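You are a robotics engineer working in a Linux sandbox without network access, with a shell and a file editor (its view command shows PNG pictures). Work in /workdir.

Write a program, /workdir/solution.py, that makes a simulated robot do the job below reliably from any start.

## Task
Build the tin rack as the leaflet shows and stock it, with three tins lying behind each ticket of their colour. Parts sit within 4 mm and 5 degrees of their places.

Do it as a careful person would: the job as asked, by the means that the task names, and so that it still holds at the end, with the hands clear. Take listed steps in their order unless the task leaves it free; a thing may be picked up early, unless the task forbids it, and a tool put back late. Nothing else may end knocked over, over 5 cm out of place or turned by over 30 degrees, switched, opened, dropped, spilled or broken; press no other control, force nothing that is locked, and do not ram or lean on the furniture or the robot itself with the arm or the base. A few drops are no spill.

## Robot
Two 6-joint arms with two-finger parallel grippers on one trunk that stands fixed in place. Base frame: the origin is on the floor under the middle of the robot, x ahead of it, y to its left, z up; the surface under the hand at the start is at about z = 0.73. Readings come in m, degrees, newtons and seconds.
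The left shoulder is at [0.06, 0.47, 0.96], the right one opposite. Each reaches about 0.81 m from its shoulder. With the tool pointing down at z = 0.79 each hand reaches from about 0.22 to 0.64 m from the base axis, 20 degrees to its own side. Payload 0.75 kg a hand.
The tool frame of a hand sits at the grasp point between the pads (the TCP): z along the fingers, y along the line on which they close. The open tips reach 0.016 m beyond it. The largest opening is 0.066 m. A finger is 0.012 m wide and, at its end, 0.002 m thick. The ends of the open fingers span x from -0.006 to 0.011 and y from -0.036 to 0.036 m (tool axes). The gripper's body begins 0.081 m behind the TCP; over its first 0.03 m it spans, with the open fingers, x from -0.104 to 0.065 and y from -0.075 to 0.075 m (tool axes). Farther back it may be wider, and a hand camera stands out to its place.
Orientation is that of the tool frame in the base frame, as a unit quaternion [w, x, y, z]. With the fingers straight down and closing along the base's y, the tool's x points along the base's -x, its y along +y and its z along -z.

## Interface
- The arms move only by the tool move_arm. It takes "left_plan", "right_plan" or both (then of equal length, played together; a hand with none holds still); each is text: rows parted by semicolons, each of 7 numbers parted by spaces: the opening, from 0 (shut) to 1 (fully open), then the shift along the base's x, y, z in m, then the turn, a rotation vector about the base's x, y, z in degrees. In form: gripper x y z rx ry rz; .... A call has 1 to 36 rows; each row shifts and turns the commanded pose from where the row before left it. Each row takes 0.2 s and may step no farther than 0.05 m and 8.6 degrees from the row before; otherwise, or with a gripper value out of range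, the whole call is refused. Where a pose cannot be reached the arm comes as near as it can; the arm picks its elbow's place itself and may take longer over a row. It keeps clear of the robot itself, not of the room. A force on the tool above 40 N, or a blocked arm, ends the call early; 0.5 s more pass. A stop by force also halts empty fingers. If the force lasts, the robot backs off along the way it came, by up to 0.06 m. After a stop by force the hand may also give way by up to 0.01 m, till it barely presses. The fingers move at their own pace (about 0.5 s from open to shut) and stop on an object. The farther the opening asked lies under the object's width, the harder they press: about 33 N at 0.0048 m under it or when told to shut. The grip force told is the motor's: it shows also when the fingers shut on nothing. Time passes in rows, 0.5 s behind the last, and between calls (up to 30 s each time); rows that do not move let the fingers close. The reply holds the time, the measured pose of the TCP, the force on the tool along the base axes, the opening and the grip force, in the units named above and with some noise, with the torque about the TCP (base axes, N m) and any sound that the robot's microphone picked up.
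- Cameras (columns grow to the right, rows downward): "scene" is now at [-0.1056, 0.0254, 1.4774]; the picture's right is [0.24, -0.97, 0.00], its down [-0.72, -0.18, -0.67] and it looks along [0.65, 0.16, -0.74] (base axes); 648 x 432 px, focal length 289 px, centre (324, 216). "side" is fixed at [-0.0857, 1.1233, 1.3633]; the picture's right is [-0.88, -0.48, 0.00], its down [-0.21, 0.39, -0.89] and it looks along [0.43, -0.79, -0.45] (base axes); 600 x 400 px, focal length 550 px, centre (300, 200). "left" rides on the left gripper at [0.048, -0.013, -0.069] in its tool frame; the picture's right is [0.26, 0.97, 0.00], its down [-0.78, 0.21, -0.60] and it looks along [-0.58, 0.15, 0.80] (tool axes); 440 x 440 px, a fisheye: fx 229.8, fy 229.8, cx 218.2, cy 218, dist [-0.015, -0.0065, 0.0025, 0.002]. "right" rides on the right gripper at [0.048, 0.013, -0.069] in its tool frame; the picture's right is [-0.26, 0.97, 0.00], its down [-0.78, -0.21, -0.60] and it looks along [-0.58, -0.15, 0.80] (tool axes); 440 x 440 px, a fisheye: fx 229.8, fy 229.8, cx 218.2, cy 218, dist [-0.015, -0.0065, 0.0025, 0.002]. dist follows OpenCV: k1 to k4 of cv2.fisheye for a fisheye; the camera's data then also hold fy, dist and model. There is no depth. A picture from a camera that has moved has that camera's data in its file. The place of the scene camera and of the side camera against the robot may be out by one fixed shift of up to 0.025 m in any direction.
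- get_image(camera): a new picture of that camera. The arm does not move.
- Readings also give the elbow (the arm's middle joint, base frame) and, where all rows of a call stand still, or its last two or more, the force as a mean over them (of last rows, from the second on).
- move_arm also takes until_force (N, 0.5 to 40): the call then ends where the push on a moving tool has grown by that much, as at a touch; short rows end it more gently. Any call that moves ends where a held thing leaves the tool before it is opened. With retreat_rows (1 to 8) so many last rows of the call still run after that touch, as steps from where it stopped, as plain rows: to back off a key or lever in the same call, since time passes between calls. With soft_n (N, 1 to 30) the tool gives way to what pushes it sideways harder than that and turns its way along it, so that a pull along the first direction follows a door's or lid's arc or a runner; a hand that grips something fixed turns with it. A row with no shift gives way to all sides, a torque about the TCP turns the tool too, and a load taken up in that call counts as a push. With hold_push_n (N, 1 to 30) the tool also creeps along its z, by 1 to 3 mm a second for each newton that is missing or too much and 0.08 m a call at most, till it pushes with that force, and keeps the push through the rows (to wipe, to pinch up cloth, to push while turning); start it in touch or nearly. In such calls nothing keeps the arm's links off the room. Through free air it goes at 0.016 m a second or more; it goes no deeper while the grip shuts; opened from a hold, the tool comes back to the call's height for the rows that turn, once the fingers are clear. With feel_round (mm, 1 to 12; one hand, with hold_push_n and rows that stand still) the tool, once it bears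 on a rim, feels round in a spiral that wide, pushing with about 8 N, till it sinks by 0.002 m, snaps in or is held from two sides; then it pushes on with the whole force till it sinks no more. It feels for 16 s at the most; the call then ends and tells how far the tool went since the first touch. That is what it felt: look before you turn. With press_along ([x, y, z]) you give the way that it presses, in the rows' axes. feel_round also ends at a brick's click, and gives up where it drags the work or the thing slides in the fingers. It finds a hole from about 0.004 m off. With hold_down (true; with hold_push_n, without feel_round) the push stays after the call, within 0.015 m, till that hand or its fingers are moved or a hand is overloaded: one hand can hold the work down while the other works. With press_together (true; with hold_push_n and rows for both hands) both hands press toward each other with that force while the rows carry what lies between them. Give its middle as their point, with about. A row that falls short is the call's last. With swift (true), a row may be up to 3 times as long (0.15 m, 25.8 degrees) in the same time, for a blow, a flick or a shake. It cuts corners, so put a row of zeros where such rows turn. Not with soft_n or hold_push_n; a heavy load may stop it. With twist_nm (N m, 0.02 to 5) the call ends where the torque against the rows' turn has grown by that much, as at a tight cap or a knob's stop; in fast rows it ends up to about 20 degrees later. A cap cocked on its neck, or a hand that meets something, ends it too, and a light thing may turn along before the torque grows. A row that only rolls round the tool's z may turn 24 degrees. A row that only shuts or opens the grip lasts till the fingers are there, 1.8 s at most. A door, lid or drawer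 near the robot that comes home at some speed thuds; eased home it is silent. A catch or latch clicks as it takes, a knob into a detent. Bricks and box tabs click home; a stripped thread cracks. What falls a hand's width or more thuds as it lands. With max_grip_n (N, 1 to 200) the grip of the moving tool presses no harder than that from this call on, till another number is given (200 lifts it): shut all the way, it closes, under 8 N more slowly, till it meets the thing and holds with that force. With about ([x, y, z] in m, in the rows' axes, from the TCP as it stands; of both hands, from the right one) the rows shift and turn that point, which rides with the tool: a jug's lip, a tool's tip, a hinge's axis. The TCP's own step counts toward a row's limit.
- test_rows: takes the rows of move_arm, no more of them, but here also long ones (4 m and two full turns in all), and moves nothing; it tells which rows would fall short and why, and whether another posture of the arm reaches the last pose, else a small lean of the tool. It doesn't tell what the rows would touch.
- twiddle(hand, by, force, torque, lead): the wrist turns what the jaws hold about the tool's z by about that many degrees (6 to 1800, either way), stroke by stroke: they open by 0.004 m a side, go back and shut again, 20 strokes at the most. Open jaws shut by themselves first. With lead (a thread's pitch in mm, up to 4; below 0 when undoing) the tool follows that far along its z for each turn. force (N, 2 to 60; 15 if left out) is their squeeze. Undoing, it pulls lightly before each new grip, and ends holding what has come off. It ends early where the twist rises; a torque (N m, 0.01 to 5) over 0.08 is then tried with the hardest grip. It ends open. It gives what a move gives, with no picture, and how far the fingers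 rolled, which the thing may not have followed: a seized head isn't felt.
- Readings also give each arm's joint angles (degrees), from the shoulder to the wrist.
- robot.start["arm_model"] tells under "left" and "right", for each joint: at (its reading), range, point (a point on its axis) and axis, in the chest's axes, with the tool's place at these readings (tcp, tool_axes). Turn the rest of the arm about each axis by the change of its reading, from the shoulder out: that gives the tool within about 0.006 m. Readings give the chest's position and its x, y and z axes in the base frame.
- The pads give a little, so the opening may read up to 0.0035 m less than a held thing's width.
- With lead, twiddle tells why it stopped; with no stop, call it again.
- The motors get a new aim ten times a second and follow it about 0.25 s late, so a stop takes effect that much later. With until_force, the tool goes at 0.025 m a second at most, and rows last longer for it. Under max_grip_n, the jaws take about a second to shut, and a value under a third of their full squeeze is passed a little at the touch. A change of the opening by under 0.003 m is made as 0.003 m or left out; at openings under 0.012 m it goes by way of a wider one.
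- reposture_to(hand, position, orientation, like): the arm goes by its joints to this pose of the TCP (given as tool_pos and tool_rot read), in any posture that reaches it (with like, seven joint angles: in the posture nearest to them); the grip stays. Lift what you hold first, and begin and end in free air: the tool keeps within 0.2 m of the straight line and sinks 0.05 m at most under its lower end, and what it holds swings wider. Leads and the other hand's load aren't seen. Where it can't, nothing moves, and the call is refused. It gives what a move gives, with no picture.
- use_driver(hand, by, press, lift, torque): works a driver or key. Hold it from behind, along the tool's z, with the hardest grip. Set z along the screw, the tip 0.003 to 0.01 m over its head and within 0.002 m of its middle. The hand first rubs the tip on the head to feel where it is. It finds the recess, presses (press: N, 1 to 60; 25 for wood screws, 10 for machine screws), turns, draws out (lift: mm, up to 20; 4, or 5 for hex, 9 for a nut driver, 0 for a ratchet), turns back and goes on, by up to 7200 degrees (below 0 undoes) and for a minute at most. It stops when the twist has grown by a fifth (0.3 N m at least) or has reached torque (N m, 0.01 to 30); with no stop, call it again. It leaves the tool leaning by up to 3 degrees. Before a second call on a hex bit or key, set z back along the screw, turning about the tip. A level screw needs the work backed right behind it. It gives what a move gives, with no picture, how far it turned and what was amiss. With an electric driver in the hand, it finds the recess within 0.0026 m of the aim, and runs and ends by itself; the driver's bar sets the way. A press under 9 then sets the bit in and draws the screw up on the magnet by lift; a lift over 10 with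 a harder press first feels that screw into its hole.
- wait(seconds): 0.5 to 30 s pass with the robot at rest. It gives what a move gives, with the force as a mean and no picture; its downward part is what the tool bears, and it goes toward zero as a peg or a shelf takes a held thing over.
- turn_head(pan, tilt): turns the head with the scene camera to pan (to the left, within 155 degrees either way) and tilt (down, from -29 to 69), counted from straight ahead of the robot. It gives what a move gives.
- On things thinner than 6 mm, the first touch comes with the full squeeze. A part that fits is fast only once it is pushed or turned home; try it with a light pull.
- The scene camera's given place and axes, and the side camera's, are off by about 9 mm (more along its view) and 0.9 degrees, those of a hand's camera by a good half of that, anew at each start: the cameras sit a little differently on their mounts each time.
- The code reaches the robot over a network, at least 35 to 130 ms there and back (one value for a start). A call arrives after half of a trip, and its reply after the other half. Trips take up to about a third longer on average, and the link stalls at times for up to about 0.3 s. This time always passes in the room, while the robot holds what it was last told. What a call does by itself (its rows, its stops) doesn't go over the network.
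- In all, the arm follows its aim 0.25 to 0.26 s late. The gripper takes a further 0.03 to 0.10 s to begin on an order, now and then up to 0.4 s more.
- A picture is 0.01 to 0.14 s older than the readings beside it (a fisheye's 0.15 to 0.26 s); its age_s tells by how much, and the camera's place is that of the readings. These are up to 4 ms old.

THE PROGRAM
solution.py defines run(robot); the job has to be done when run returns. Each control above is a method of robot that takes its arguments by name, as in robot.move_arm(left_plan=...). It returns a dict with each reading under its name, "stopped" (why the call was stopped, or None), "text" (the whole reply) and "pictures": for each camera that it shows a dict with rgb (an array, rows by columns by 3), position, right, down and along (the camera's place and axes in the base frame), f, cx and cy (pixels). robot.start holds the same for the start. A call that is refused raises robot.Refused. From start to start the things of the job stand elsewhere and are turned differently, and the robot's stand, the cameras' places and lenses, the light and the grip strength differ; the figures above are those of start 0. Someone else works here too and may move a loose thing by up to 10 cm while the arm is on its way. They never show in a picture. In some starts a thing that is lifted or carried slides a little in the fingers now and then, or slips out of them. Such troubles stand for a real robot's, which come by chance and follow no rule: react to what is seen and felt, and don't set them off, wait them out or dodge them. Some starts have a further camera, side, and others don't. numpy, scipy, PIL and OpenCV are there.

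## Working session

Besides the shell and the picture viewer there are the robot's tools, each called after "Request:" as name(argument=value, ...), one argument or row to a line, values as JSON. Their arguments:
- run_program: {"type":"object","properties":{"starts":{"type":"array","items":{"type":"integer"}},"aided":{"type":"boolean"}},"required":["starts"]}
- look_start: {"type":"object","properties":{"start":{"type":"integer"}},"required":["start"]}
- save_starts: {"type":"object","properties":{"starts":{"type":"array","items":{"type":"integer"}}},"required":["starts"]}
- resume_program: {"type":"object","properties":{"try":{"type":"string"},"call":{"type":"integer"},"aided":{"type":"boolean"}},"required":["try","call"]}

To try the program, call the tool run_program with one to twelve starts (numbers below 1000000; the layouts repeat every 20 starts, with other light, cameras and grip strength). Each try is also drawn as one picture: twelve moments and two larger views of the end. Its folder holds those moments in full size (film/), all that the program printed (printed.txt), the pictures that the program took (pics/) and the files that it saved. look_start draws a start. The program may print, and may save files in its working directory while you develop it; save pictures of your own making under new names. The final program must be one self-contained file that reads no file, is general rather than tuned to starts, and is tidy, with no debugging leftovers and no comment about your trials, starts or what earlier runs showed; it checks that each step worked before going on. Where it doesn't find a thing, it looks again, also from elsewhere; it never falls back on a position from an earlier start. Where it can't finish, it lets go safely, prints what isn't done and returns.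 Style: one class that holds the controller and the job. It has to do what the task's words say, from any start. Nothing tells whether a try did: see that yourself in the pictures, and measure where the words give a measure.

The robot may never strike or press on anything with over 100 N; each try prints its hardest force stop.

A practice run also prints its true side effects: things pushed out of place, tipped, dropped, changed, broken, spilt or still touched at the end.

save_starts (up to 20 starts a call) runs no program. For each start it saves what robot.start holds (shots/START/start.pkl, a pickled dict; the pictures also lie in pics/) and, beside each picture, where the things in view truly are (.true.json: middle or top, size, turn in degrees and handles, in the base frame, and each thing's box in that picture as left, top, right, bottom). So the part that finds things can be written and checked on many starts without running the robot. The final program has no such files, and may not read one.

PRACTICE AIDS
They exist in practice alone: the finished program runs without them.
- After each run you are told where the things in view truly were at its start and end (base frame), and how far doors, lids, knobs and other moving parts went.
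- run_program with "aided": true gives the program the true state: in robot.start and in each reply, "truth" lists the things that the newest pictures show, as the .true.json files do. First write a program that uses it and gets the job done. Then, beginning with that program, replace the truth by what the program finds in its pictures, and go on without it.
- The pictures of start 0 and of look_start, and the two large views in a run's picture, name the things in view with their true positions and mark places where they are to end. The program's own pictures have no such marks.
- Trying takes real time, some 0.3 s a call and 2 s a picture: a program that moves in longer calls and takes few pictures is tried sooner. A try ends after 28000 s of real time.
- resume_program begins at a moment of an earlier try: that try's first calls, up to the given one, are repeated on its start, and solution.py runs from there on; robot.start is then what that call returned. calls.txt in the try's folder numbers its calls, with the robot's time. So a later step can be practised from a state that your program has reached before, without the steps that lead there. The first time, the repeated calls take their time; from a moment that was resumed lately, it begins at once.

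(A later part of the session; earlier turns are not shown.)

```bash
cd /workdir; ls; wc -l src/*.py; cat build.sh; cat lg.sh; ls runs 2>/dev/null | tail -20
```

```text
a_fam.py
a_fr2.py
a_fr3.py
a_fr4.py
a_fric.py
a_grip.py
a_joint.py
a_jump.py
a_keep.py
a_kit.py
a_lag.py
a_m.py
a_ortho.py
a_pre.py
a_rim.py
a_show.py
a_stat.py
a_top.py
a_tr.py
a_tray.py
build.sh
dev.py
dev.txt
e.py
ed.py
eng.py
fake.py
fit_base.pkl
fit_cams.pkl
fit_left.pkl
fit_right.pkl
kin.py
lg.sh
lib.py
lib0.py
m_base.py
m_kin.py
m_kin2.py
m_left.py
m_right.py
mkresume.py
o1.txt
o2.txt
ortho.py
pics
runs
shapes0.py
shots
show.py
showm.py
solution.py
solution_014_dev.py
src
src_013
src_014
src_016
start0
t_acq.py
t_block.py
t_col.py
t_edge.py
t_ev.py
t_fake.py
t_fam.py
t_far.py
t_fh.py
t_find.py
t_height.py
t_lay.py
t_mount.py
t_piv.py
t_pl.py
t_plan.py
t_raw.py
t_rc.py
t_rect.py
t_replay.py
t_scene.py
t_seq.py
t_stand.py
t_tin.py
t_z.py
t_zoom.py
tools.py
truth.py
v
vis0.py
   168 src/10_geometry.py
   275 src/20_shapes.py
   233 src/30_vision.py
   237 src/40_estimate.py
   273 src/50_look.py
   249 src/60_motion.py
   188 src/65_find.py
   113 src/70_plan.py
   384 src/80_job.py
    10 src/90_run.py
   102 src/x_dev.py
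    51 src/x_drift.py
    12 src/x_full.py
    87 src/x_show.py
    34 src/x_stress.py
    10 src/x_survey.py
  2426 total
#!/bin/bash
# build.sh [extra dev files]: lib.py = all but run(); solution.py = lib + extras (or the final file with none)
cd /workdir; cat src/[1-8]*.py src/x_dev.py > lib.py
if [ $# = 0 ]; then cat src/[1-9]*.py > solution.py; else cat lib.py "$@" > solution.py; fi
python -c "import ast;ast.parse(open('solution.py').read())"
#!/bin/bash
# lg.sh RUN from to : compact log
awk -v a=$2 -v b=$3 '{n=substr($1,2)+0} n>=a && n<=b' runs/$1/dev.txt | sed -E 's/ +/ /g; s/\[ /[/g; s/ \]/]/g; s/ [0-9.]+s cam/ cam/; s/-0\. /0 /g; s/-0\.\]/0]/g; s/\. / /g; s/\.\]/]/g; s/(tin|partstray|tinstray)[0-9]*:[0-9]+\/[0-9.]+ ([a-z])/\2/g' | cut -c1-${4:-220}
016_start25
016_start26
016_start28
016_start29
016_start30
016_start31
016_start32
016_start33
017_start208
017_start209
017_start210
017_start211
017_start212
017_start213
017_start214
017_start215
017_start216
017_start217
017_start218
017_start219
```

```bash
cd /workdir; cat src/80_job.py src/90_run.py
```

```text
    # ------------------------------------------------------------ handling

    def feels(self, hand):
        """Whether the gap between the shut fingers is that of what they were to take."""
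        arm = self.arms[hand]
        return max(arm.width - 4.5 * MM, 0.25 * MM) < arm.gap < arm.width + 2.5 * MM

    def sees(self, camera, name):
        """Looks at a thing; false if it should show and does not. One that lies free has to show plainly."""
        view = self.look(camera, name)
        count, share = view.matches[name]
        return count < 12 or (share >= 0.25 if self.holder(name) else share * self.coloured(view, name) >= 0.55)

    def take(self, hand, name, number, roll, waiting, symmetry):
        """Goes to a thing by way of a waiting pose, looks, and shuts the fingers on it by one of its grasps."""
        thing, arm, grasps = self.things[name], self.arms[hand], self.grasps[self.things[name].kind]
        grasp, pads, arm.width = grasps.poses[number], grasps.pads[number], grasps.widths[number]
        hold = symmetry @ rolled(grasp, roll)
        if not self.travel(hand, waiting(self.pose(name) @ hold), opened(arm.width)):
            return False
        expected = self.frames[name].local
        seen = self.sees(hand, name)
        strayed = np.linalg.norm(apply(inv(expected) @ self.frames[name].local, thing.shape.middle) - thing.shape.middle)
        if not seen or (strayed > 8 * MM and not (thing.searches or self.holder(name))):
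            thing.doubtful = not self.holder(name)
            return False
        tool = self.pose(name) @ hold
        if self.glide(hand, blend(waiting(tool), tool, 0.3), tool, pace=0.5):
            if edgewise(grasp) and not self.holder(name):
                self.press(hand, raised(tool, -3 * MM))
            self.grip(hand, 0)
            if edgewise(grasp):
                arm.width = np.clip(arm.gap, arm.width - 2 * MM, arm.width + 5 * MM)
            if self.feels(hand):
                self.hang(name, hand, symmetry)
                askew = abs(roll) * (1.0 if thing.kind == "ramp" else 0.2)
                self.assume(name, inv(grasp), spread(0.3, (0.6 + askew, 0, 0.6 + 0.1 * abs(roll))), (1, 3, 5), pads)
                self.loosen(name, spread((0.6, 0, 0.6), (0, 0.6, 0)), pads)
                arm.held = name
                return True
        self.grip(hand, opened(arm.width))
        self.glide(hand, waiting(tool))
        thing.doubtful = not self.holder(name)
        return False

    def slide(self, name, move, handle):
        """Slides a thing by a move in its own axes, holding its own wall or that of a part in its clips."""
        frame, (wall, width) = self.frames[name], self.things[handle].shape.wall
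        opening = (width + 20) * MM
        for _ in range(3):
            if not all(self.find_again(other) for other in (name, handle) if self.things[other].doubtful):
                return False
            grasps = np.array([inv(self.pose(name)) @ self.pose(handle) @ wall @ hand_pose((0, 0, 0), yaw, pitch)
                               for yaw in (0, 180) for pitch in range(-45, 46, 15)]) @ shift(z=-0.016)
            start, costs = frame.local, grasps[:, 2, 2]
            for local in (start @ move, start):
                frame.local = local
                costs = costs + [self.rate(hand, name, [(self.pose(name), 0, 0.0)], grasps, 0.05, opening)[0]
                                 for hand in HANDS]
            side, number = np.unravel_index(costs.argmin(), costs.shape)
            hand, grasp = HANDS[side], grasps[number]
            if not (np.isfinite(costs.min()) and self.travel(hand, approach(self.pose(name) @ grasp), opening)):
                return False
            gripped = self.sees(hand, handle) and self.glide(hand, self.pose(name) @ grasp, pace=0.4)
            if gripped:
                self.grip(hand, 0)
                gripped = abs(self.arms[hand].gap / MM - width) < 5
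            if gripped:
                self.glide(hand, self.pose(name) @ move @ grasp, pace=0.15, touching=True)
                self.assume(name, inv(self.pose(frame.parent)) @ self.pose(hand) @ inv(grasp), spread(3, 2.5),
                            (0, 1, 5), shift(*grasp[:3, 3]))
            self.grip(hand, opening)
            self.glide(hand, approach(self.pose(name) @ grasp))
            if gripped:
                self.look_over(name)
                return True
            self.things[handle].doubtful = True
        return False

    def make_room(self, name):
        """Slides a ramp that is hemmed in, or another one beside it, by its lip; tells whether it did."""
        ramps = [other for other, thing in self.things.items() if thing.kind == "ramp" and other not in self.seated
                 and not thing.doubtful and self.pose(other)[2, 2] > 0.95]
        if name in ramps and self.pick_cost(name) > 3:
            for ramp in sorted(ramps, key=lambda other: other != name):
                move = self.best_move(ramp, cuboid((0, -15, 15), (-45, -25, 25, 45), [0]), lambda: self.pick_cost(name))
                if move is not None and self.slide(ramp, move, ramp):
                    return True
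        return False

    def pick(self, name, seat):
        """Lifts a thing by the hand and the grasp that get it to its seat most easily; after misses, by others."""
        thing, support = self.things[name], self.frames[name].parent
        loads = solids(self.thing_pieces((name, "base", *KIT)))
        if clearance(apply(raised(self.pose(name), 15 * MM), thing.shape.skin), loads) < -2.5 * MM:
            raise RuntimeError(f"something lies on the {thing.kind}")
        onward = self.costs_to_go(name, seat, 2)
        rated = {hand: self.pick_costs(hand, name) for hand in HANDS}
        costs = np.array([rated[hand][0] + onward[hand] for hand in HANDS])
        costs += self.random.random(costs.shape) * max(thing.searches - 1, 0)
        if not np.isfinite(costs.min()):
            raise RuntimeError(f"no hand can bring the {thing.kind} to its place")
        side, number = np.unravel_index(costs.argmin(), costs.shape)
        hand, (T, roll, _) = HANDS[side], self.pick_ways(name)[rated[HANDS[side]][1][number]]
        if self.take(hand, name, number, roll, approach, inv(self.pose(name)) @ T):
            thing.origin, tool = self.pose(name), self.pose(hand)
            self.glide(hand, raised(tool, thing.shape.lift * MM), touching=True)
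            if support:
                self.loosen(support, NUDGE)
            if self.pose(hand)[2, 3] - tool[2, 3] > (thing.shape.lift - 12) * MM:
                self.inspect(name, [hand])
            else:
                self.glide(hand, tool, pace=0.3, touching=True)
                self.let_go(hand, name, support)
                thing.doubtful = True

    def lose(self, hand, name):
        """Takes note that a thing has left the fingers, and lifts the hand off it."""
        self.hang(name, None)
        self.arms[hand].held, self.things[name].doubtful = None, True
        self.glide(hand, raised(self.pose(hand), 0.04))

    def hand_over(self, giver, name, costs):
        """Passes the held thing to the other hand, which takes it by the cheapest grasp that can be met."""
        taker, shape, grasps = OTHER[giver], self.things[name].shape, self.grasps[self.things[name].kind]
        for k in np.argsort(costs)[:min(12, np.isfinite(costs).sum())]:
            for meeting in self.meetings(giver, shape.turnover @ grasps.poses[k], grasps.widths[k]):
                if not (self.travel(giver, meeting @ inv(self.frames[name].local)) and self.inspect(name, [giver])):
                    return
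                if self.take(taker, name, k, 0, lambda T: T @ shift(z=-BACK_OFF), shape.turnover):
                    self.arms[giver].held = None
                    self.grip(giver, opened(self.arms[giver].width))
                    self.glide(giver, self.pose(giver) @ shift(z=-BACK_OFF))
                    self.loosen(name, spread((1, 0, 1), (0, 1, 0)), self.pads_on(taker, name))
                    self.look(giver, name)
                return
        raise RuntimeError(f"the hands cannot pass the {self.things[name].kind} between them")

    def watch(self, hand, name, stations):
        """Puts the free hand where its camera best sees the base and the other hand's load at the first station."""
        other, shape = OTHER[hand], self.things[name].shape
        working = [self.solve(other, tool) for tool in stations]
        pieces = sum((self.arm_pieces(other, joints, FULL_GAP) for joints in working), [])
        pieces += [(name, shape, tool @ self.frames[name].local) for tool in stations]
        obstacles = solids(pieces + self.thing_pieces() + [("room", ROOM, np.eye(4))])
        target = apply(stations[0] @ self.frames[name].local, shape.middle)
        points, views = self.moving_skin(hand, FULL_GAP), []
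        for wish in cuboid(range(-180, 180, 20), (12, 25, 40), (0.15, 0.2, 0.26, 0.33)):
            tool = self.viewpoint(hand, target, *wish, 18)
            joints = self.solve(hand, tool)
            if self.strain(hand, joints) < 0.6 and self.room_at(hand, joints, points, obstacles) >= NEAR:
                with self.posed({hand: joints - self.arms[hand].error, other: working[0] - self.arms[other].error}):
                    owners = self.sample(self.views[hand], [name, "base"], 9).groups // 1000
                views.append((np.sum(owners == 0) * np.sqrt(min(np.sum(owners == 1), 120)), tool))
        views.sort(key=lambda view: -view[0])
        return any(self.travel(hand, tool, FULL_GAP, False) for score, tool in views[:4] if score > 0)

    def offset(self, name, seat):
        """How far a thing is from a seat, as a shift and a turn in the base's axes."""
        return difference(seat, inv(self.pose("base")) @ self.pose(name))

    def above(self, name, way, height, x=0.0, y=0.0):
        """The tool's pose when the held thing is so many mm above and beside a pose on the base."""
        return self.pose("base") @ shift(x * MM, y * MM, height * MM) @ way @ inv(self.frames[name].local)

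    def inspect(self, name, cameras):
        """Looks how a held thing lies in the fingers now."""
        hand = self.holder(name)
        self.loosen(name, SLIDE + WOBBLE, self.pads_on(hand, name))
        if not self.feels(hand):
            return False
        seen = [self.sees(camera, name) for camera in cameras]
        if not any(seen):
            self.find_in_hand(self.views[cameras[0]], name)
        return all(seen)

    def lower(self, hand, name, way, ledges, cameras):
        """Presses the held thing down past the ledges, circling where it catches; tells whether it is down."""
        caught = 0
        while caught < 4:
            height = self.offset(name, way)[2] / MM
            level = min(height, max([0] + [ledge for ledge in ledges if ledge < height + 2.5]))
            if level == 0 and self.things[name].kind == "tin":
                self.glide(hand, self.above(name, way, 0), pace=0.3, touching=True)
            else:
                circle = [self.above(name, way, level, (0.5 + caught) * np.cos(angle), (0.5 + caught) * np.sin(angle))
                          for angle in np.arange(9) * np.pi / 3 if caught]
                self.press(hand, self.above(name, way, level), *circle)
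            self.loosen("base", spread((0.7, 0.7, 0), (0, 0, 0.2)))
            reached = self.offset(name, way)[2] / MM
            if not self.feels(hand):
                return False
            if reached < 2.5 + 3.5 * (self.things[name].kind == "tin"):
                return True
            caught = caught + 1 if reached > level - 3 else 0
            if caught and not self.inspect(name, cameras):
                return False
        return False

    def place(self, hand, name, seat, way):
        """Lowers the held thing to a pose on the base, under both hands' cameras, and lets go."""
        shape, other = self.things[name].shape, OTHER[hand]
        drop = ramp_top(seat[0, 3] / MM) - ramp_top(way[0, 3] / MM) + (way[2, 3] - seat[2, 3]) / MM
        ledges = [ledge - drop for ledge in shape.ledges]
        if not (self.travel(hand, self.above(name, way, ledges[0] + 30)) and self.inspect(name, [hand])):
            return
        stations = [self.above(name, way, height) for height in (ledges[0] + 8, 0, ledges[0] + 30)]
        cameras = [other, hand] if self.watch(other, name, stations + [approach(stations[1])]) else [hand]
        if not (self.glide(hand, *(self.above(name, way, ledges[0] + height) for height in (22, 10)), pace=0.4)
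                and self.inspect(name, cameras)):
            return
        if not self.lower(hand, name, way, ledges, cameras):
            if self.feels(hand):
                self.glide(hand, raised(self.pose(hand), (ledges[0] + 20) * MM - self.offset(name, way)[2]),
                           touching=True)
            return
        self.let_go(hand, name, "base")
        if self.things[name].kind == "tin":
            self.assume(name, seat, spread((1.5, 3, 1), (0, 1, 1.5)))
        else:
            self.loosen(name, spread(0.9, 0.6))
        matches = [self.look(camera, name).matches[name] for camera in cameras]
        self.things[name].doubtful = not any(count >= 12 and share >= 0.55 for count, share in matches)

    def let_go(self, hand, name, support):
        tool = self.pose(hand)
        self.hang(name, support)
        self.arms[hand].held = None
        self.glide(hand, tool, touching=True)
        self.grip(hand, self.arms[hand].width + RELEASE)
        self.glide(hand, approach(tool))

    def carry_on(self, hand, name, seat):
        """Seats the held thing, or passes it to the other hand if that is the better one for it."""
        grasps = self.grasps[self.things[name].kind]
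        own, choice = self.place_costs(hand, name, seat, inv(self.frames[name].local)[None])
        index = np.argmin([np.linalg.norm(difference(G, inv(self.frames[name].local)) / spread(10, 10))
                           for G in grasps.poses])
        costs = np.where(grasps.apart[index], self.costs_to_go(name, seat, 1)[OTHER[hand]] + grasps.costs, np.inf)
        if own[0] + grasps.costs[index] > HANDOVER + costs.min() + 0.5:
            self.hand_over(hand, name, costs)
        elif np.isfinite(own[0]):
            self.place(hand, name, seat, inv(self.pose("base")) @ self.place_ways(name, seat)[choice[0]][0])
        else:
            raise RuntimeError(f"the {self.things[name].kind} is held so that it cannot be seated")

    def sits(self, name, seat):
        """Whether a thing is in its seat; a part that is all the way down has no play to the sides."""
        limits = spread(8, (8, 180, 8)) if self.things[name].kind == "tin" else spread((6, 6, 3.5), 4)
        return (abs(self.offset(name, seat)) < limits).all()

    def bring(self, name, seat):
        """Takes a thing through whatever steps it still needs until it is seen in its seat."""
        thing = self.things[name]
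        for _ in range(16):
            hand = self.holder(name)
            lost = [other for other in ("base", self.frames[name].parent, name)
                    if other in self.things and self.things[other].doubtful]
            if hand and not self.feels(hand):
                self.lose(hand, name)
            elif lost:
                guesses = [thing.origin, self.pose("base") @ seat] if lost[0] == name else []
                if not self.find_again(lost[0], *guesses):
                    raise RuntimeError(f"the {self.things[lost[0]].kind} is not to be found")
            elif hand:
                self.carry_on(hand, name, seat)
            elif self.sits(name, seat):
                self.hang(name, "base")
                if thing.kind != "tin":
                    self.assume(name, seat, spread(0.5, 0.5))
                self.seated[name] = seat
                return
            elif not self.make_room(name):
                self.pick(name, seat)
        raise RuntimeError(f"the {thing.kind} would not go into its place")

    def put_down(self, hand):
        """Sets what a hand holds on a free part of the table, upright if it can; else on whatever is below it."""
        name = self.arms[hand].held
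        shape = self.things[name].shape
        rests = [raised(T, -apply(T, shape.skin)[:, 2].min())
                 for T in (shift(*-shape.middle), shift(*-self.middle(name)) @ self.pose(name))]
        things = solids(self.thing_pieces([name]))
        places = shift(*self.random.uniform((0.32, -0.62, TABLE), (0.72, 0.62, TABLE), (400, 3)).T)
        places = places @ turn(2, self.random.uniform(-np.pi, np.pi, len(places)))
        ways = [(T @ rest, 0, cost) for rest, cost in zip(rests, (0.0, 5.0)) for T in places
                if clearance(apply(T @ rest, shape.skin), things) > 15 * MM]
        grasp = inv(self.frames[name].local)
        if ways:
            costs, choice = self.rate(hand, name, ways, grasp[None], 0.05, self.arms[hand].width + RELEASE)
            if np.isfinite(costs[0]):
                self.travel(hand, raised(ways[choice[0]][0] @ grasp, 0.05))
        tools = raised(self.pose(hand), -np.arange(0, 0.8, 0.002))
        room = clearance(apply(tools, self.moving_skin(hand, self.arms[hand].gap)), self.obstacles(hand))
        self.glide(hand, tools[np.argmax(room < MM)], pace=0.3, touching=True)
        self.let_go(hand, name, None)

    # ------------------------------------------------------------ the job

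    def draw_nearer(self):
        """Slides the base a little if its back, where the header goes, is hard to reach."""
        header = next(name for name, thing in self.things.items() if thing.kind == "header")
        move = self.best_move("base", product((0, -20, -38), (0, -8, 8), (0, -4, 4, -8, 8)),
                              lambda: self.whole_cost(header, seats("header")[0]))
        if move is not None:
            self.slide("base", move, "base")

    def fetch_from_back(self, tray):
        """Draws a tray nearer if its hindmost divider is hard to reach, seats that, and pushes the tray back."""
        upright = [name for name in self.family(tray) if self.things[name].kind in ("divider", "header")]
        upright.sort(key=lambda name: self.middle(name)[0])
        if len(upright) > 1 and self.pick_cost(upright[-1]) > 2.4 and self.slide(tray, at(-72, 0, 0), upright[0]):
            empty = self.empty(seats("divider"))
            self.bring(upright[-1], min(empty, key=lambda seat: self.whole_cost(upright[-1], seat)))
            self.slide(tray, at(45, 0, 0), upright[0])

    def empty(self, places):
        return [seat for seat in places if not any(np.allclose(seat, T) for T in self.seated.values())]

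    def fill(self, kind, places, colour=None):
        """Brings things of a kind and colour to those of the places that are still empty."""
        while self.empty(places):
            for name, thing in self.things.items():
                if thing.doubtful and thing.searches < 3:
                    self.find_again(name)
            names = [name for name, thing in self.things.items() if thing.kind == kind and name not in self.seated
                     and colour in (None, self.colour(name))]
            if not names:
                raise RuntimeError(f"no {kind} is left for an empty place")
            empty = self.empty(places)
            placed = [(name, seat) for name in names for seat in empty if self.sits(name, seat)]
            _, name, number = self.match_up(names, empty)[0]
            self.bring(*(placed[0] if placed else (name, empty[number])))

    def look_over(self, name):
        """Looks at the base or a tray with each hand from two sides; tells the best match of each thing on it."""
        best = {}
        for hand, azimuth in product(HANDS, (-45, 0)):
            if self.view_from(hand, name, azimuth, 50, 0.26):
                for other, (count, share) in self.views[hand].matches.items():
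                    if count >= 12:
                        best[other] = max(best.get(other, 0), share)
        return best

    def check_rack(self):
        """Looks whether all that was seated still is; what is not, counts as not done again."""
        for name in self.seated:
            self.loosen(name, spread(0.7, 0.5))
        shares = self.look_over("base")
        amiss = [name for name, seat in self.seated.items() if shares.get(name, 1) < 0.4 or not self.sits(name, seat)]
        for name in amiss:
            self.things[name].doubtful = True
            del self.seated[name]
        return not amiss

    def steps(self):
        """The leaflet's steps, as the kind of thing, its places and its colour."""
        steps = [(kind, seats(kind), None) for kind in ("ramp", "divider", "header")]
        steps += [("ticket", [seat], colour) for colour, seat in zip(LANES, seats("ticket"))][::-1]
        return steps + [("tin", [tin_seat(colour, row)], colour) for row in range(3) for colour in LANES]

    def work(self):
        self.survey()
        self.draw_nearer()
        for _ in range(3):
            for kind, places, colour in self.steps():
                if kind == "divider":
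                    for tray in KIT:
                        self.fetch_from_back(tray)
                self.fill(kind, places, colour)
            if self.check_rack():
                return

    def leave(self):
        """Puts down what the hands hold, takes them clear, and prints what is not done."""
        for hand, arm in self.arms.items():
            if arm.held:
                self.put_down(hand)
        for hand in HANDS:
            self.park(hand)
        for kind, places, colour in self.steps():
            if self.empty(places):
                print(f"Not done: {len(self.empty(places))} x {colour + ' ' if colour else ''}{kind}")


def run(robot):
    builder = RackBuilder(robot)
    try:
        builder.work()
    except (RuntimeError, robot.Refused) as trouble:
        print(f"Stopped: {trouble}")
    finally:
        builder.leave()
```

```bash
cd /workdir; ./build.sh; cat src/65_find.py; cat src/x_stress.py; tail -5 runs/017_start214/printed.txt; ./lg.sh 017_start214 535 600 260
```

```text
    # ------------------------------------------------------------ finding a thing again

    def unexplained(self, view, name):
        """The view without the arms and without the edges of the other things."""
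        to_camera, known = inv(self.pose(view.camera)), np.zeros(view.usable.shape, np.uint8)
        others = [other for other in self.things if other not in self.family(name) and not self.things[other].doubtful]
        known[pixel_index(view, self.sample(view, others, 1.5).pixels)] = 1
        for piece in self.arm_pieces("left") + self.arm_pieces("right"):
            points = apply(to_camera, skin([piece]))
            points = points[unit(points)[:, 2] > 0.2]
            if len(points) > 2 and piece[0] != view.camera.replace("camera", "lens"):
                cv2.fillConvexPoly(known, cv2.convexHull(project(view, points).astype(np.int32)), 1)
        free = cv2.dilate(known, np.ones((5, 5), np.uint8)) == 0
        return SimpleNamespace(**{**vars(view), "usable": view.usable & free, "maps": {}})

    def likeness(self, view, name):
        """How well each pixel has a part's colour; labels count double, to make up for lids and lettering."""
        maps, kind = colour_maps(view.image, TABLE_WOOD), self.things[name].kind
        if kind in ("tin", "ticket"):
            return 2 * cv2.morphologyEx(maps[self.colour(name)], cv2.MORPH_CLOSE, np.ones((5, 5), np.uint8))
        return 1 - np.maximum(maps["teal"], maps["label"]) * hasattr(SHAPES[kind], "pads")

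    def coloured(self, view, name):
        """How far a thing's outline in the picture, or a tin's label, is filled with its colour."""
        pixels = self.sample(view, [name], 5).pixels
        label = 2 * self.read_colours(view, name)[self.colour(name)] if self.things[name].kind == "tin" else 0
        return np.clip(label, filling(view, self.likeness(view, name), pixels), 1) if len(pixels) else 0.0

    def lettering(self, view, name):
        """How much paler a ticket's upper half, which bears its word, is than its lower half."""
        points = np.array([cuboid(range(-14, 15, 2), [0], zs) for zs in ((24, 26, 28), (8, 10, 12))]) * MM
        pixels = project(view, apply(inv(self.pose(view.camera)) @ self.pose(name), points))
        colours = view.image[pixel_index(view, pixels)] + 1
        upper, lower = (colours.min(-1) / colours.max(-1)).mean(1)
        return upper - lower

    def relief(self, name, around, reach):
        """How high all other things stand over the table, on a grid of so many cells to each side of a point."""
        unsure = [other for other, thing in self.things.items() if thing.doubtful]
        ground = solids(self.thing_pieces(unsure + self.family(name)))
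        steps, levels = np.arange(-reach, reach + 1) * CELL, np.arange(0, 130, 2) * MM
        grid = np.array(cuboid(around[0] + steps, around[1] + steps, [TABLE]))
        inside = clearance(grid[:, None, None] + np.outer(levels + MM, (0, 0, 1))[:, None], ground) < 2.5 * MM
        return (inside * levels).max(1).reshape(len(steps), -1).astype(np.float32)

    def resting_places(self, name, around):
        """The poses in which a thing would lie steady near a point, tile by tile, each with its shifts on that tile."""
        shape, steps = self.things[name].shape, np.arange(-25, 26) * CELL
        core = shape.skin - np.clip(shape.skin - shape.middle, -5 * MM, 5 * MM)
        reach = int(np.linalg.norm(core - shape.middle, axis=1).max() / CELL) + 1
        windows = sliding_window_view(self.relief(name, around, reach + 25), (51, 51))
        places = np.array(cuboid(around[0] + steps, around[1] + steps, [TABLE]))
        tiles = np.arange(51 * 51).reshape(3, 17, 3, 17).swapaxes(1, 2).reshape(9, -1)
        for yaw in shape.yaws:
            poses = turn(2, yaw * DEG) @ shape.rests
            cells = np.rint(apply(poses, core)[..., :2] / CELL).astype(int) + reach
            depths = -apply(poses, shape.skin)[..., 2].astype(np.float32)
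            heights = np.array([[(windows[tuple(cell[low].T)] + depth[low, None, None]).max(0).ravel()
                                 for cell, depth, low in zip(*row)] for row in zip(cells, depths, depths > -MM)])
            steady = heights < minimum_filter(heights, (3, 3, 1)) + 0.5 * MM
            for rest, tile in product(np.ndindex(poses.shape[:2]), tiles):
                chosen = tile[steady[rest][tile]]
                if len(chosen):
                    points = places[chosen] + np.outer(heights[rest][chosen], (0, 0, 1))
                    yield shift(*points.mean(0)) @ poses[rest], points - points.mean(0)

    def sightings(self, view, name, places):
        """Those of the places at which a thing would best account for the picture's unexplained edges."""
        maps, to_camera = edge_maps(view, 3), inv(self.pose(view.camera))
        members = [("", self.things[part].shape, inv(self.pose(name)) @ self.pose(part)) for part in self.family(name)]
        body, likeness, found, best = solids(members).planes, self.likeness(view, name), [], []
        for T, shifts in places:
            samples = [edge_samples(view, shape, to_camera @ T @ local, 8) for _, shape, local in members]
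            points = np.vstack([apply(member[2], edges[0]) for member, edges in zip(members, samples)])
            shown = ~hidden(inv(to_camera @ T)[:3, 3], points, body, np.full(len(body), -0.4 * MM))
            if shown.sum() >= 8:
                directions = direction_index(np.vstack([edges[1] for edges in samples])[shown])
                pixels = project(view, apply(to_camera, apply(T, points[shown]) + shifts[:, None]))
                scores = (maps[(directions, *pixel_index(view, pixels))] - 0.2).sum(1) / np.sqrt(shown.sum())
                scores *= filling(view, likeness, pixels)
                found.append((scores.max(), shift(*shifts[scores.argmax()]) @ T))
        for _, T in sorted(found, key=lambda sighting: -sighting[0]):
            if len(best) < 16 and not any(alike(T, other, 12, 12) for other in best):
                best.append(T)
        return best

    def plausible(self, name):
        """Whether a thing, as estimated, is neither sunk in the table nor in a part whose place is sure."""
        points = apply(self.pose(name), self.things[name].shape.skin)
        unsure = [other for other, thing in self.things.items() if thing.doubtful or not hasattr(thing.shape, "pads")]
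        parts = self.thing_pieces(unsure + self.family(name)) + [("table", ROOM, np.eye(4))]
        return clearance(points, solids(parts)) > -7 * MM

    def evidence(self, view, name):
        """Fits a thing with all that stands on it; tells by how many edge points that beats a chance match."""
        self.loosen(view.camera.split()[0], ARM_DRIFT)
        with self.posed(view.angles):
            count, share = overall(self.fit(view, self.family(name)))
            share *= self.coloured(view, name)
            if self.things[name].kind == "ticket":
                share += 0.4 * self.lettering(view, name)
        return count * (share - (0.45 if self.things[name].kind == "tin" else 0.58))

    def try_pose(self, name, T, views, leeway=1):
        """What comes of fitting a thing to some views from a pose; the estimate stays as it is."""
        before, shape, camera = self.snapshot(), self.things[name].shape, self.pose(views[0].camera)
        deviations = spread(4, (8, 4, 4)) if hasattr(shape, "pads") else spread((5, 5, 0.2), (0.03, 0.03, 2))
        self.assume(name, inv(self.pose(self.frames[name].parent)) @ T, leeway * deviations, pivot=shift(*shape.middle))
        scores = np.array([self.evidence(view, name) for view in views])
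        leaning = 0.15 < abs(self.pose(name)[2, 1]) < 0.97 and self.things[name].kind != "tin"
        fit = SimpleNamespace(total=scores.sum() * (1 - 0.3 * leaning) if self.plausible(name) else -np.inf,
                              pose=camera @ inv(self.pose(views[0].camera)) @ self.pose(name),
                              shown=np.sum(scores > 2), views=views, estimate=self.snapshot())
        self.go_back(before)
        return fit

    def leaders(self, name, fits):
        """The four best fits that put a thing in different places."""
        shape, best = self.things[name].shape, []
        for fit in sorted(fits, key=lambda fit: -fit.total):
            points = apply(fit.pose, shape.skin)[:, None]
            if all(clearance(points, solids([(name, shape, other.pose)])).max() > 8 * MM for other in best):
                best.append(fit)
        return best[:4]

    def weigh_up(self, name, views, starts, earlier):
        """The leading fits to all views, out of the earlier ones and those that the newest view gives from the starts."""
        fits = self.leaders(name, [self.try_pose(name, T, views[-1:]) for T in starts])
        fits = self.leaders(name, fits + [self.try_pose(name, fit.pose, fit.views, 2.5) for fit in fits * 2])
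        if len(views) > 1:
            fits = ([self.try_pose(name, fit.pose, views[::-1]) for fit in fits]
                    + [self.try_pose(name, fit.pose, fit.views + views[-1:]) for fit in earlier])
        return self.leaders(name, fits)

    def find_in_hand(self, view, name):
        """Tries whether a held thing has swung round between the pads."""
        pads, before = self.pads_on(self.holder(name), name), self.snapshot()
        fits = [(4, before)]
        for angle in np.arange(-120, 121, 10) * DEG:
            self.assume(name, self.frames[name].local @ pads @ turn(1, angle) @ inv(pads),
                        spread((6, 0, 6), (0, 5, 0)), (0, 2, 4), pads)
            count, share = self.fit(view, [name])[name]
            fits.append((count * (share * self.coloured(view, name) - 0.55), self.snapshot()))
            self.go_back(before)
        self.go_back(max(fits, key=lambda fit: fit[0])[1])

    def look_down_at(self, point, turn_by, elevation, distance):
        """A picture of a point on the table by the nearest free hand that gets there, or None."""
        free = [hand for hand in HANDS if not self.arms[hand].held]
        for hand in sorted(free, key=lambda hand: abs(self.arms[hand].shoulder[1] - point[1])):
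            way = point - self.arms[hand].shoulder
            azimuth = np.arctan2(way[1], way[0]) / DEG + turn_by
            wishes = [(azimuth + swing, elevation + tilt, distance + back, 12) for tilt in (0, -12, 12, -25)
                      for back in (0, 0.05, -0.04) for swing in (0, -20, 20)]
            if OTHER[hand] in free and np.linalg.norm((self.pose(OTHER[hand])[:3, 3] - point)[:2]) < 0.25:
                self.park(OTHER[hand])
            if self.visit(hand, point, wishes):
                return self.look(hand)
        return None

    def find_again(self, name, *guesses):
        """Searches from where a thing was outwards, until several views single out its pose; tells whether they did."""
        thing, guesses = self.things[name], [self.pose(name), *guesses]
        thing.searches += 1
        labelled = thing.kind in ("tin", "ticket")
        places = [apply(T, thing.shape.middle) * (1, 1, 0) + (0, 0, TABLE + 0.02) for T in guesses]
        grid = np.array(cuboid((0.36, 0.58), np.arange(-0.55, 0.56, 0.22), [TABLE + 0.02]))
        for around in places + sorted(grid, key=lambda point: np.linalg.norm(point - places[0])):
            views, fits, sighted = [], [], False
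            for turn_by, elevation in ((0, 65), (45, 50), (-45, 50), (0, 40), (25, 75), (-25, 60)):
                distance = (0.19 if sighted else 0.25) if labelled else 0.28
                view = (sighted or len(views) < 2) and self.look_down_at(around, turn_by, elevation, distance)
                if not view:
                    continue
                rest = self.unexplained(view, name)
                views.append(view if labelled else rest)
                starts = guesses + self.sightings(rest, name, self.resting_places(name, around))
                best, *others = fits = self.weigh_up(name, views, starts, fits)
                lead = 0.6 + 0.08 * len(views)
                if best.shown >= 2 and best.total > 4 and all(fit.total < lead * best.total for fit in others):
                    self.go_back(best.estimate)
                    thing.doubtful, thing.misses = False, 0
                    return True
                sighted = best.total > 2
                if sighted:
                    around = apply(best.pose, thing.shape.middle)
        return False


class Stress(Dev):
    """opens the fingers in mid-carry, to practise the recovery"""
    def plan_drops(s):
        s.dice = r = np.random.default_rng(int(abs(s.reply['left_tool_pos'][0] * 1e4 + s.reply['right_contact_force'][2] * 1e5 + s.reply['left_contact_force'][0] * 1e7)))
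        s.drops = {('ramp', r.integers(3)), ('tin', r.integers(4)), ('tin', 4 + r.integers(5))}
        s.say('DROPS', s.drops); s.dropped = set()
    def drive(s, hand, path, pace=1.0, touching=False):
        name = s.arms[hand].held
        if name and pace == 0.85 and len(path) > 8:
            kind = s.things[name].kind
            key = (kind, sum(s.things[n].kind == kind for n in s.seated))
            if key in s.drops:
                s.drops.remove(key); k = int(len(path) * s.dice.uniform(0.25, 0.95))
                super().drive(hand, path[:k], pace)
                s.say('DROP', name, fmt(to_step(s.pose(name)))); s.notes.append('DROP %s@%d' % (name, s.robot.n))
                s.grip(hand, s.arms[hand].width + 0.012); s.grip(hand, 0)
                return False
        return super().drive(hand, path, pace, touching)


def run(robot):
    b = Stress(robot); b.plan_drops()
    try:
        b.work()
        print('all done')
    except RuntimeError as e:
        print('gave up:', e); b.say('GAVE UP', e)
        for c in ('left', 'right', 'scene'): b.look(c)
    finally:
        import io, contextlib
        with contextlib.redirect_stdout(io.StringIO()): b.leave()
        b.finish()
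gave up: something lies on the ticket
cpu 333 pics 212 DROP ramp 4@81 slip ramp 4@83 search ramp 4@88 slide ramp 4@99 search ticket 5@269 DROP tin 15@346 slip tin 15@348 search tin 15@353 DROP tin 13@516 slip tin 13@518 search tin 13@523 search ticket 7@557
[535 1164] look right cam [0.1 -0.1 -0.2][0 -0.1 0] tin 13[1.5 0 -2.4][0 -0.7 0.1] off [0.3 -0.9 39.2][-0.4 0.1 -0.1]
[536 1167] r touch [544 -41 859] err [-0.5 0.8 -0.3] [0.4 0 0] F [-4.4 -4.4 0.5] gap 53.2 off [-2.2 -0.4 24.7][-0.1 0.6 0]
[537 1168] r touch [547 -39 836] err [0.6 1 2.2] [0.1 0 0.2] F [0.8 0.6 1.4] gap 53.2 off [0.7 1 2.3][0.1 0 0.2]
[538 1170] r touch [547 -39 835] err [0.2 0.7 -1.2] [0.3 -0.1 0.2] F [2.8 3.8 -2.9] gap 53.2 
[540 1173] r move [535 -40 889] err [0.7 0.2 1.3] [0.4 -0.1 0.6] F [10.2 11.8 -0.7] gap 63.3 
[541 1173] look left cam [-0.1 -0.1 0][0 0 0] base:44/0.82 divider22:25/0.48 tin 13[-0.1 0.6 0.1][0 0 -0.1] off [-19.4 0.1 -19.5][0.1 30 -0.1]
[542 1173] look right cam [-0.2 0 0.1][0 -0.1 0] tin 13[-1.1 -0.5 0.1][0 0.1 0.1] off [-19.9 1.2 -19.4][0.1 30 0]
[542 1173] DONE tin 13 [0.1 1.2 0.2][0.1 0 0] 78s
[542 1173] MARK check
[543 1180] l move [427 121 876] err [-0.8 -0.3 -1.1] [0.2 0.2 0] F [-4.3 3.7 1.1] gap 66.0 
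[544 1180] look left cam [0.1 0.1 0.2][0.1 0 0.1] base:124/0.98 
[545 1186] r move [360 -518 1018] err [-0.1 2 -1.9] [-0.2 0.5 0.1] F [7.5 -0.1 1.4] gap 63.3 
[546 1189] l move [390 55 876] err [0.3 1.4 -0.5] [-0.1 0.1 -0.3] F [-3.8 7.7 -0.7] gap 66.0 
[547 1189] look left cam [0.3 0 -0.8][0 -0.1 0] base:156/0.68 ticket6:31/0.45 ticket7:37/0.24 
[548 1193] l move [360 520 1022] err [0.2 -0.2 1.1] [0.1 -0.2 0.1] F [6.1 0.4 1.1] gap 66.0 
[549 1198] r move [428 -39 878] err [-0.3 -1 0.4] [-0.5 0 -0.3] F [-5.5 -8.7 -0.2] gap 66.0 
[550 1198] look right cam [0 0.3 0.5][-0.2 0.1 0] base:132/0.93 ticket5:34/0.41 ticket7:28/0.25 
[551 1201] r move [391 27 878] err [1 -0.6 1.1] [-0.2 -0.1 0.2] F [-6.9 -12.7 0.3] gap 66.0 
[552 1201] look right cam [0.2 0.1 -1.2][-0.1 -0.2 0] base:138/0.65 ticket7:35/0.26 
[552 1201] CHECK False ['ticket 7']
[552 1201] final ramp 2 [0.1 -0.1 0.2][0 0.1 -0.2]
[552 1201] final ramp 3 [-0.2 -0.2 1.1][0.1 0.5 -0.2]
[552 1201] final ramp 4 [-0.4 0 0.3][0 -0.1 -0.3]
[552 1201] final divider 22 [-0.3 0.2 -0.8][0.2 0.3 0.2]
[552 1201] final divider 10 [-0.4 -0.7 -0.8][0.1 0.3 -0.1]
[552 1201] final divider 9 [-0.6 -0.1 -0.6][-0.1 0.3 0.1]
[552 1201] final divider 8 [-0.5 0 -0.5][0.3 0.3 -0.1]
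[552 1201] final header 21 [-1 -0.2 -1.2][0.1 0.8 -0.1]
[552 1201] final ticket 5 [0.2 -0.3 0.2][0.1 0.2 -0.1]
[552 1201] final ticket 7 [0.2 0.1 0][0 0 -0.1]
[552 1201] final ticket 6 [0.4 0 0][0.2 0.3 -0.4]
[552 1201] final tin 12 [0.1 0.7 1.2][0.1 0 -0.2]
[552 1201] final tin 15 [-0.6 1.7 1.2][0 0 -0.3]
[552 1201] final tin 17 [0 1.4 1][0 0 -0.1]
[552 1201] final tin 16 [-0.3 -0.9 0.7][0 0 -0.2]
[552 1201] final tin 14 [-0.6 0.2 0.7][0.2 0 -0.3]
[552 1201] final tin 19 [-0.1 -0.1 0.5][0.1 0 -0.2]
[552 1201] final tin 20 [0 -1.5 0.3][0 0 -0.3]
[552 1201] final tin 18 [-0.6 -3.1 0.3][0 0 -0.3]
[552 1201] final tin 13 [-0.1 1.2 0.1][0.2 0 0]
[552 1201] MARK search ticket 7
[553 1207] r move [359 -518 1019] err [-1.4 1.6 -2.1] [-0.2 0.5 0.2] F [5.9 0.2 1.1] gap 66.0 
[554 1211] l move [373 74 918] err [-0.7 -0.9 -0.8] [0 0.2 0] F [-6.2 7.8 -0.8] gap 66.0 
[555 1211] look left cam [0 0.2 -0.5][0.1 0.1 0.1] base:108/0.60 
[555 1211] best fit 6/1 4/1 4/1 0/0 [325.8 6.9 731.4][70.9 74 69]
[556 1220] l move [313 44 838] err [0.4 -0.3 1] [0.2 0.1 -0.1] F [0.5 -1.3 2.5] gap 66.0 
[557 1220] look left cam [0.9 0.1 -0.6][0 0 0.1] base:117/0.97 tin19:26/0.46 
[557 1220] best fit 31/2 -0/1 -3/0 -14/0 [362.6 8.6 729.7][-67.7 -71.6 72.5]
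[557 1220] FOUND ticket 7 moved [-26 -23.9 -48][-126.4 -8.4 127.7] at [362.2 8.6 729.6][-67.7 -71.5 72.5]
[557 1220] MARK bring ticket 7 to y=0
[557 1220] TAKE right ticket 7 u0.0 y-10.0 z14.0 EDGE along [0 10 0] roll 0
[558 1233] l move [361 520 1022] err [0.5 0.4 0.8] [0 -0.2 0.1] F [6.9 0.4 2.1] gap 66.0 
[559 1238] r move [350 9 805] err [-1.8 1.2 0.1] [0 0.2 0] F [-1 -2.8 1.4] gap 52.0 
[560 1238] look right cam [0.9 -0.1 -0.2][-0.1 -0.2 -0.1] base:68/0.47 ticket7:46/0.96 ticket 7[0.4 -0.6 0.4][-0.1 -0.2 -0.3] 
[561 1240] r move [350 9 751] err [-0.9 0.9 1.1] [-0.3 0.1 0.3] F [-0.5 -1.1 2.8] gap 52.0 
[562 1242] r touch [351 7 746] err [2.3 1.9 5.8] [0.2 0 0] F [-5.4 -7.3 6.1] gap 52.2 
[563 1243] shut 38.9
[563 1243] took gap 38.9 force 26 u-0.0 y-5.6 z13.4 EDGE along [0 10 0.1]
[564 1245] r touch [351 7 780] err [0 -1.4 -0.6] [-0.5 0.3 0] F [0.1 0.9 -3.5] gap 38.9 
[565 1245] look right cam [0.2 -0.1 -0.9][0 0.1 0] ticket7:52/0.96 ticket 7[-0.1 -1.2 0.2][-0.1 0.1 0] 
[566 1250] r move [404 102 908] err [1.4 -0.6 0.9] [0.2 0.3 -0.2] F [-9.3 -10.4 0.4] gap 38.9 
[567 1250] look right cam [-0.1 0.5 -0.5][-0.2 -0.2 -0.2] base:40/0.97 ramp4:26/0.42 ticket7:51/0.92 ticket 7[0 0.6 -0.5][0.7 -0.1 0] base[0.2 -0.4 0][0 0 -0.1] 
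[567 1250] TAKE left ticket 7 u0.0 y0.0 z30.0 p0.0 roll 0
[568 1254] l move [385 161 961] err [0 -0.4 1.4] [-0.3 0.3 0.4] F [1.8 0.4 3.5] gap 17.7 
[569 1254] look left cam [0.1 -0.3 0.4][0 -0.1 0] base:98/0.69 ticket7:27/0.67 ticket 7[0.1 -0.4 0.4][1.9 0 0] 
[570 1256] l move [398 132 921] err [0.4 0.9 -0.8] [0.2 0.1 -0.1] F [-5.4 4.5 1.5] gap 17.7 
[571 1257] shut 1.0
[571 1257] took gap 1.0 force 26 u0.1 y0.0 z29.9 p0.2
[573 1260] r move [415 65 941] err [0.4 -0.5 0.4] [0.2 0 0.1] F [10.2 10.9 -0.9] gap 50.9 
[574 1260] look right cam [-0.1 0.3 0.1][0 0 -0.1] base:46/1.00 ticket7:37/0.73 ticket 7[0.3 0.1 -0.1][0.1 -0.3 0] 
[574 1260] PLACE left ticket 7 u-0.0 y-0.0 z30.0 p-0.2
[575 1265] r move [359 -520 1019] err [-1 0.3 -1.5] [-0.2 0.6 0.2] F [6.7 -0.4 1.8] gap 50.9 
[576 1270] l move [390 30 861] err [1.2 0.7 -0.8] [0 0 0] F [-8.7 10.2 0.6] gap 0.9 off [1.5 0.7 43.2][0.1 0 0]
[577 1270] look left cam [0 -0.2 -1.3][0 0.1 0.1] base:57/0.96 ticket7:27/0.74 ticket 7[0 0 0.2][0.1 0.4 0] off [1.5 0.6 42.1][0.5 0 0.2]
[578 1276] r move [235 20 916] err [-2.1 0.6 0.1] [0.3 0.1 0.6] F [-1.9 -7.8 1.4] gap 65.9 
[579 1277] l move [388 30 842] err [-0.5 0 1] [0.2 0.1 0.1] F [0.1 -1.7 2.8] gap 0.9 off [-0.5 0.1 25][0.2 0 0.1]
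[580 1277] look right cam [1 0.1 -1.2][-0.2 -0.2 0] base:139/0.95 ticket7:21/0.38 ticket 7[-0.5 0.1 -4.7][0 0.4 -0.1] base[-0.3 -0.1 0][0 0 0] off [-0.5 0.7 20.1][0.6 0 0]
[581 1277] look left cam [0.6 0.2 0.3][0 -0.1 -0.1] base:57/0.98 ticket7:28/0.36 ticket 7[0.4 -0.1 -0.6][-0.1 -0.1 0] off [0.1 0.4 19.8][0.5 0.1 -0.1]
[582 1280] l touch [386 31 830] err [-0.5 -0.6 -0.1] [-0.2 -0.1 0] F [0.9 -2.1 2.6] gap 0.9 off [-2.3 2 7][0.5 0.3 0]
[583 1282] l touch [387 30 818] err [1 -1.6 1.8] [-0.5 -0.3 0.1] F [-4.6 5 2] gap 0.9 off [-0.8 0.8 -5.1][0.2 0.2 0.1]
[584 1283] l touch [388 30 818] err [0.1 -0.2 0.1] [0 0 0] F [-3.2 4.2 -0.5] gap 0.9 
[586 1286] l move [388 31 871] err [0 0.8 -1.8] [0.2 0.1 0] F [0.6 0.7 -4.4] gap 10.9 
[587 1286] look right cam [0 0.1 -0.3][0 0 0] base:140/0.94 ticket7:11/0.73 off [-1 0.3 -5.2][0.2 0.2 0.2]
[588 1286] look left cam [0 0 0.2][0.1 0 0] base:56/0.96 ticket7:14/0.86 ticket 7[0 0.8 0.2][-0.2 0 0.2] off [-0.2 0.3 -5][0.2 0.4 0.3]
[588 1286] NOT DONE ticket 7 [-0.2 0.3 -5][0.2 0.4 0.3] 67s
[588 1286] GAVE UP something lies on the ticket
[589 1286] look left cam [0 -0.1 0.1][0 0 0] base:55/0.95 
[590 1286] look right cam [0 0 -0.2][0 0 0] base:140/0.95 
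[591 1286] look scene cam [-0.7 0.3 -0.5][0 -0.1 0] 
[592 1292] l move [361 520 1021] err [0.5 0.4 0.6] [0.2 -0.1 -0.1] F [6.8 0.6 1.5] gap 10.9 
[593 1297] r move [360 -518 1019] err [-0.3 2 -2] [-0.1 0.5 0.1] F [7 -0.5 1.2] gap 65.9 
[593 1297] MARK end
```

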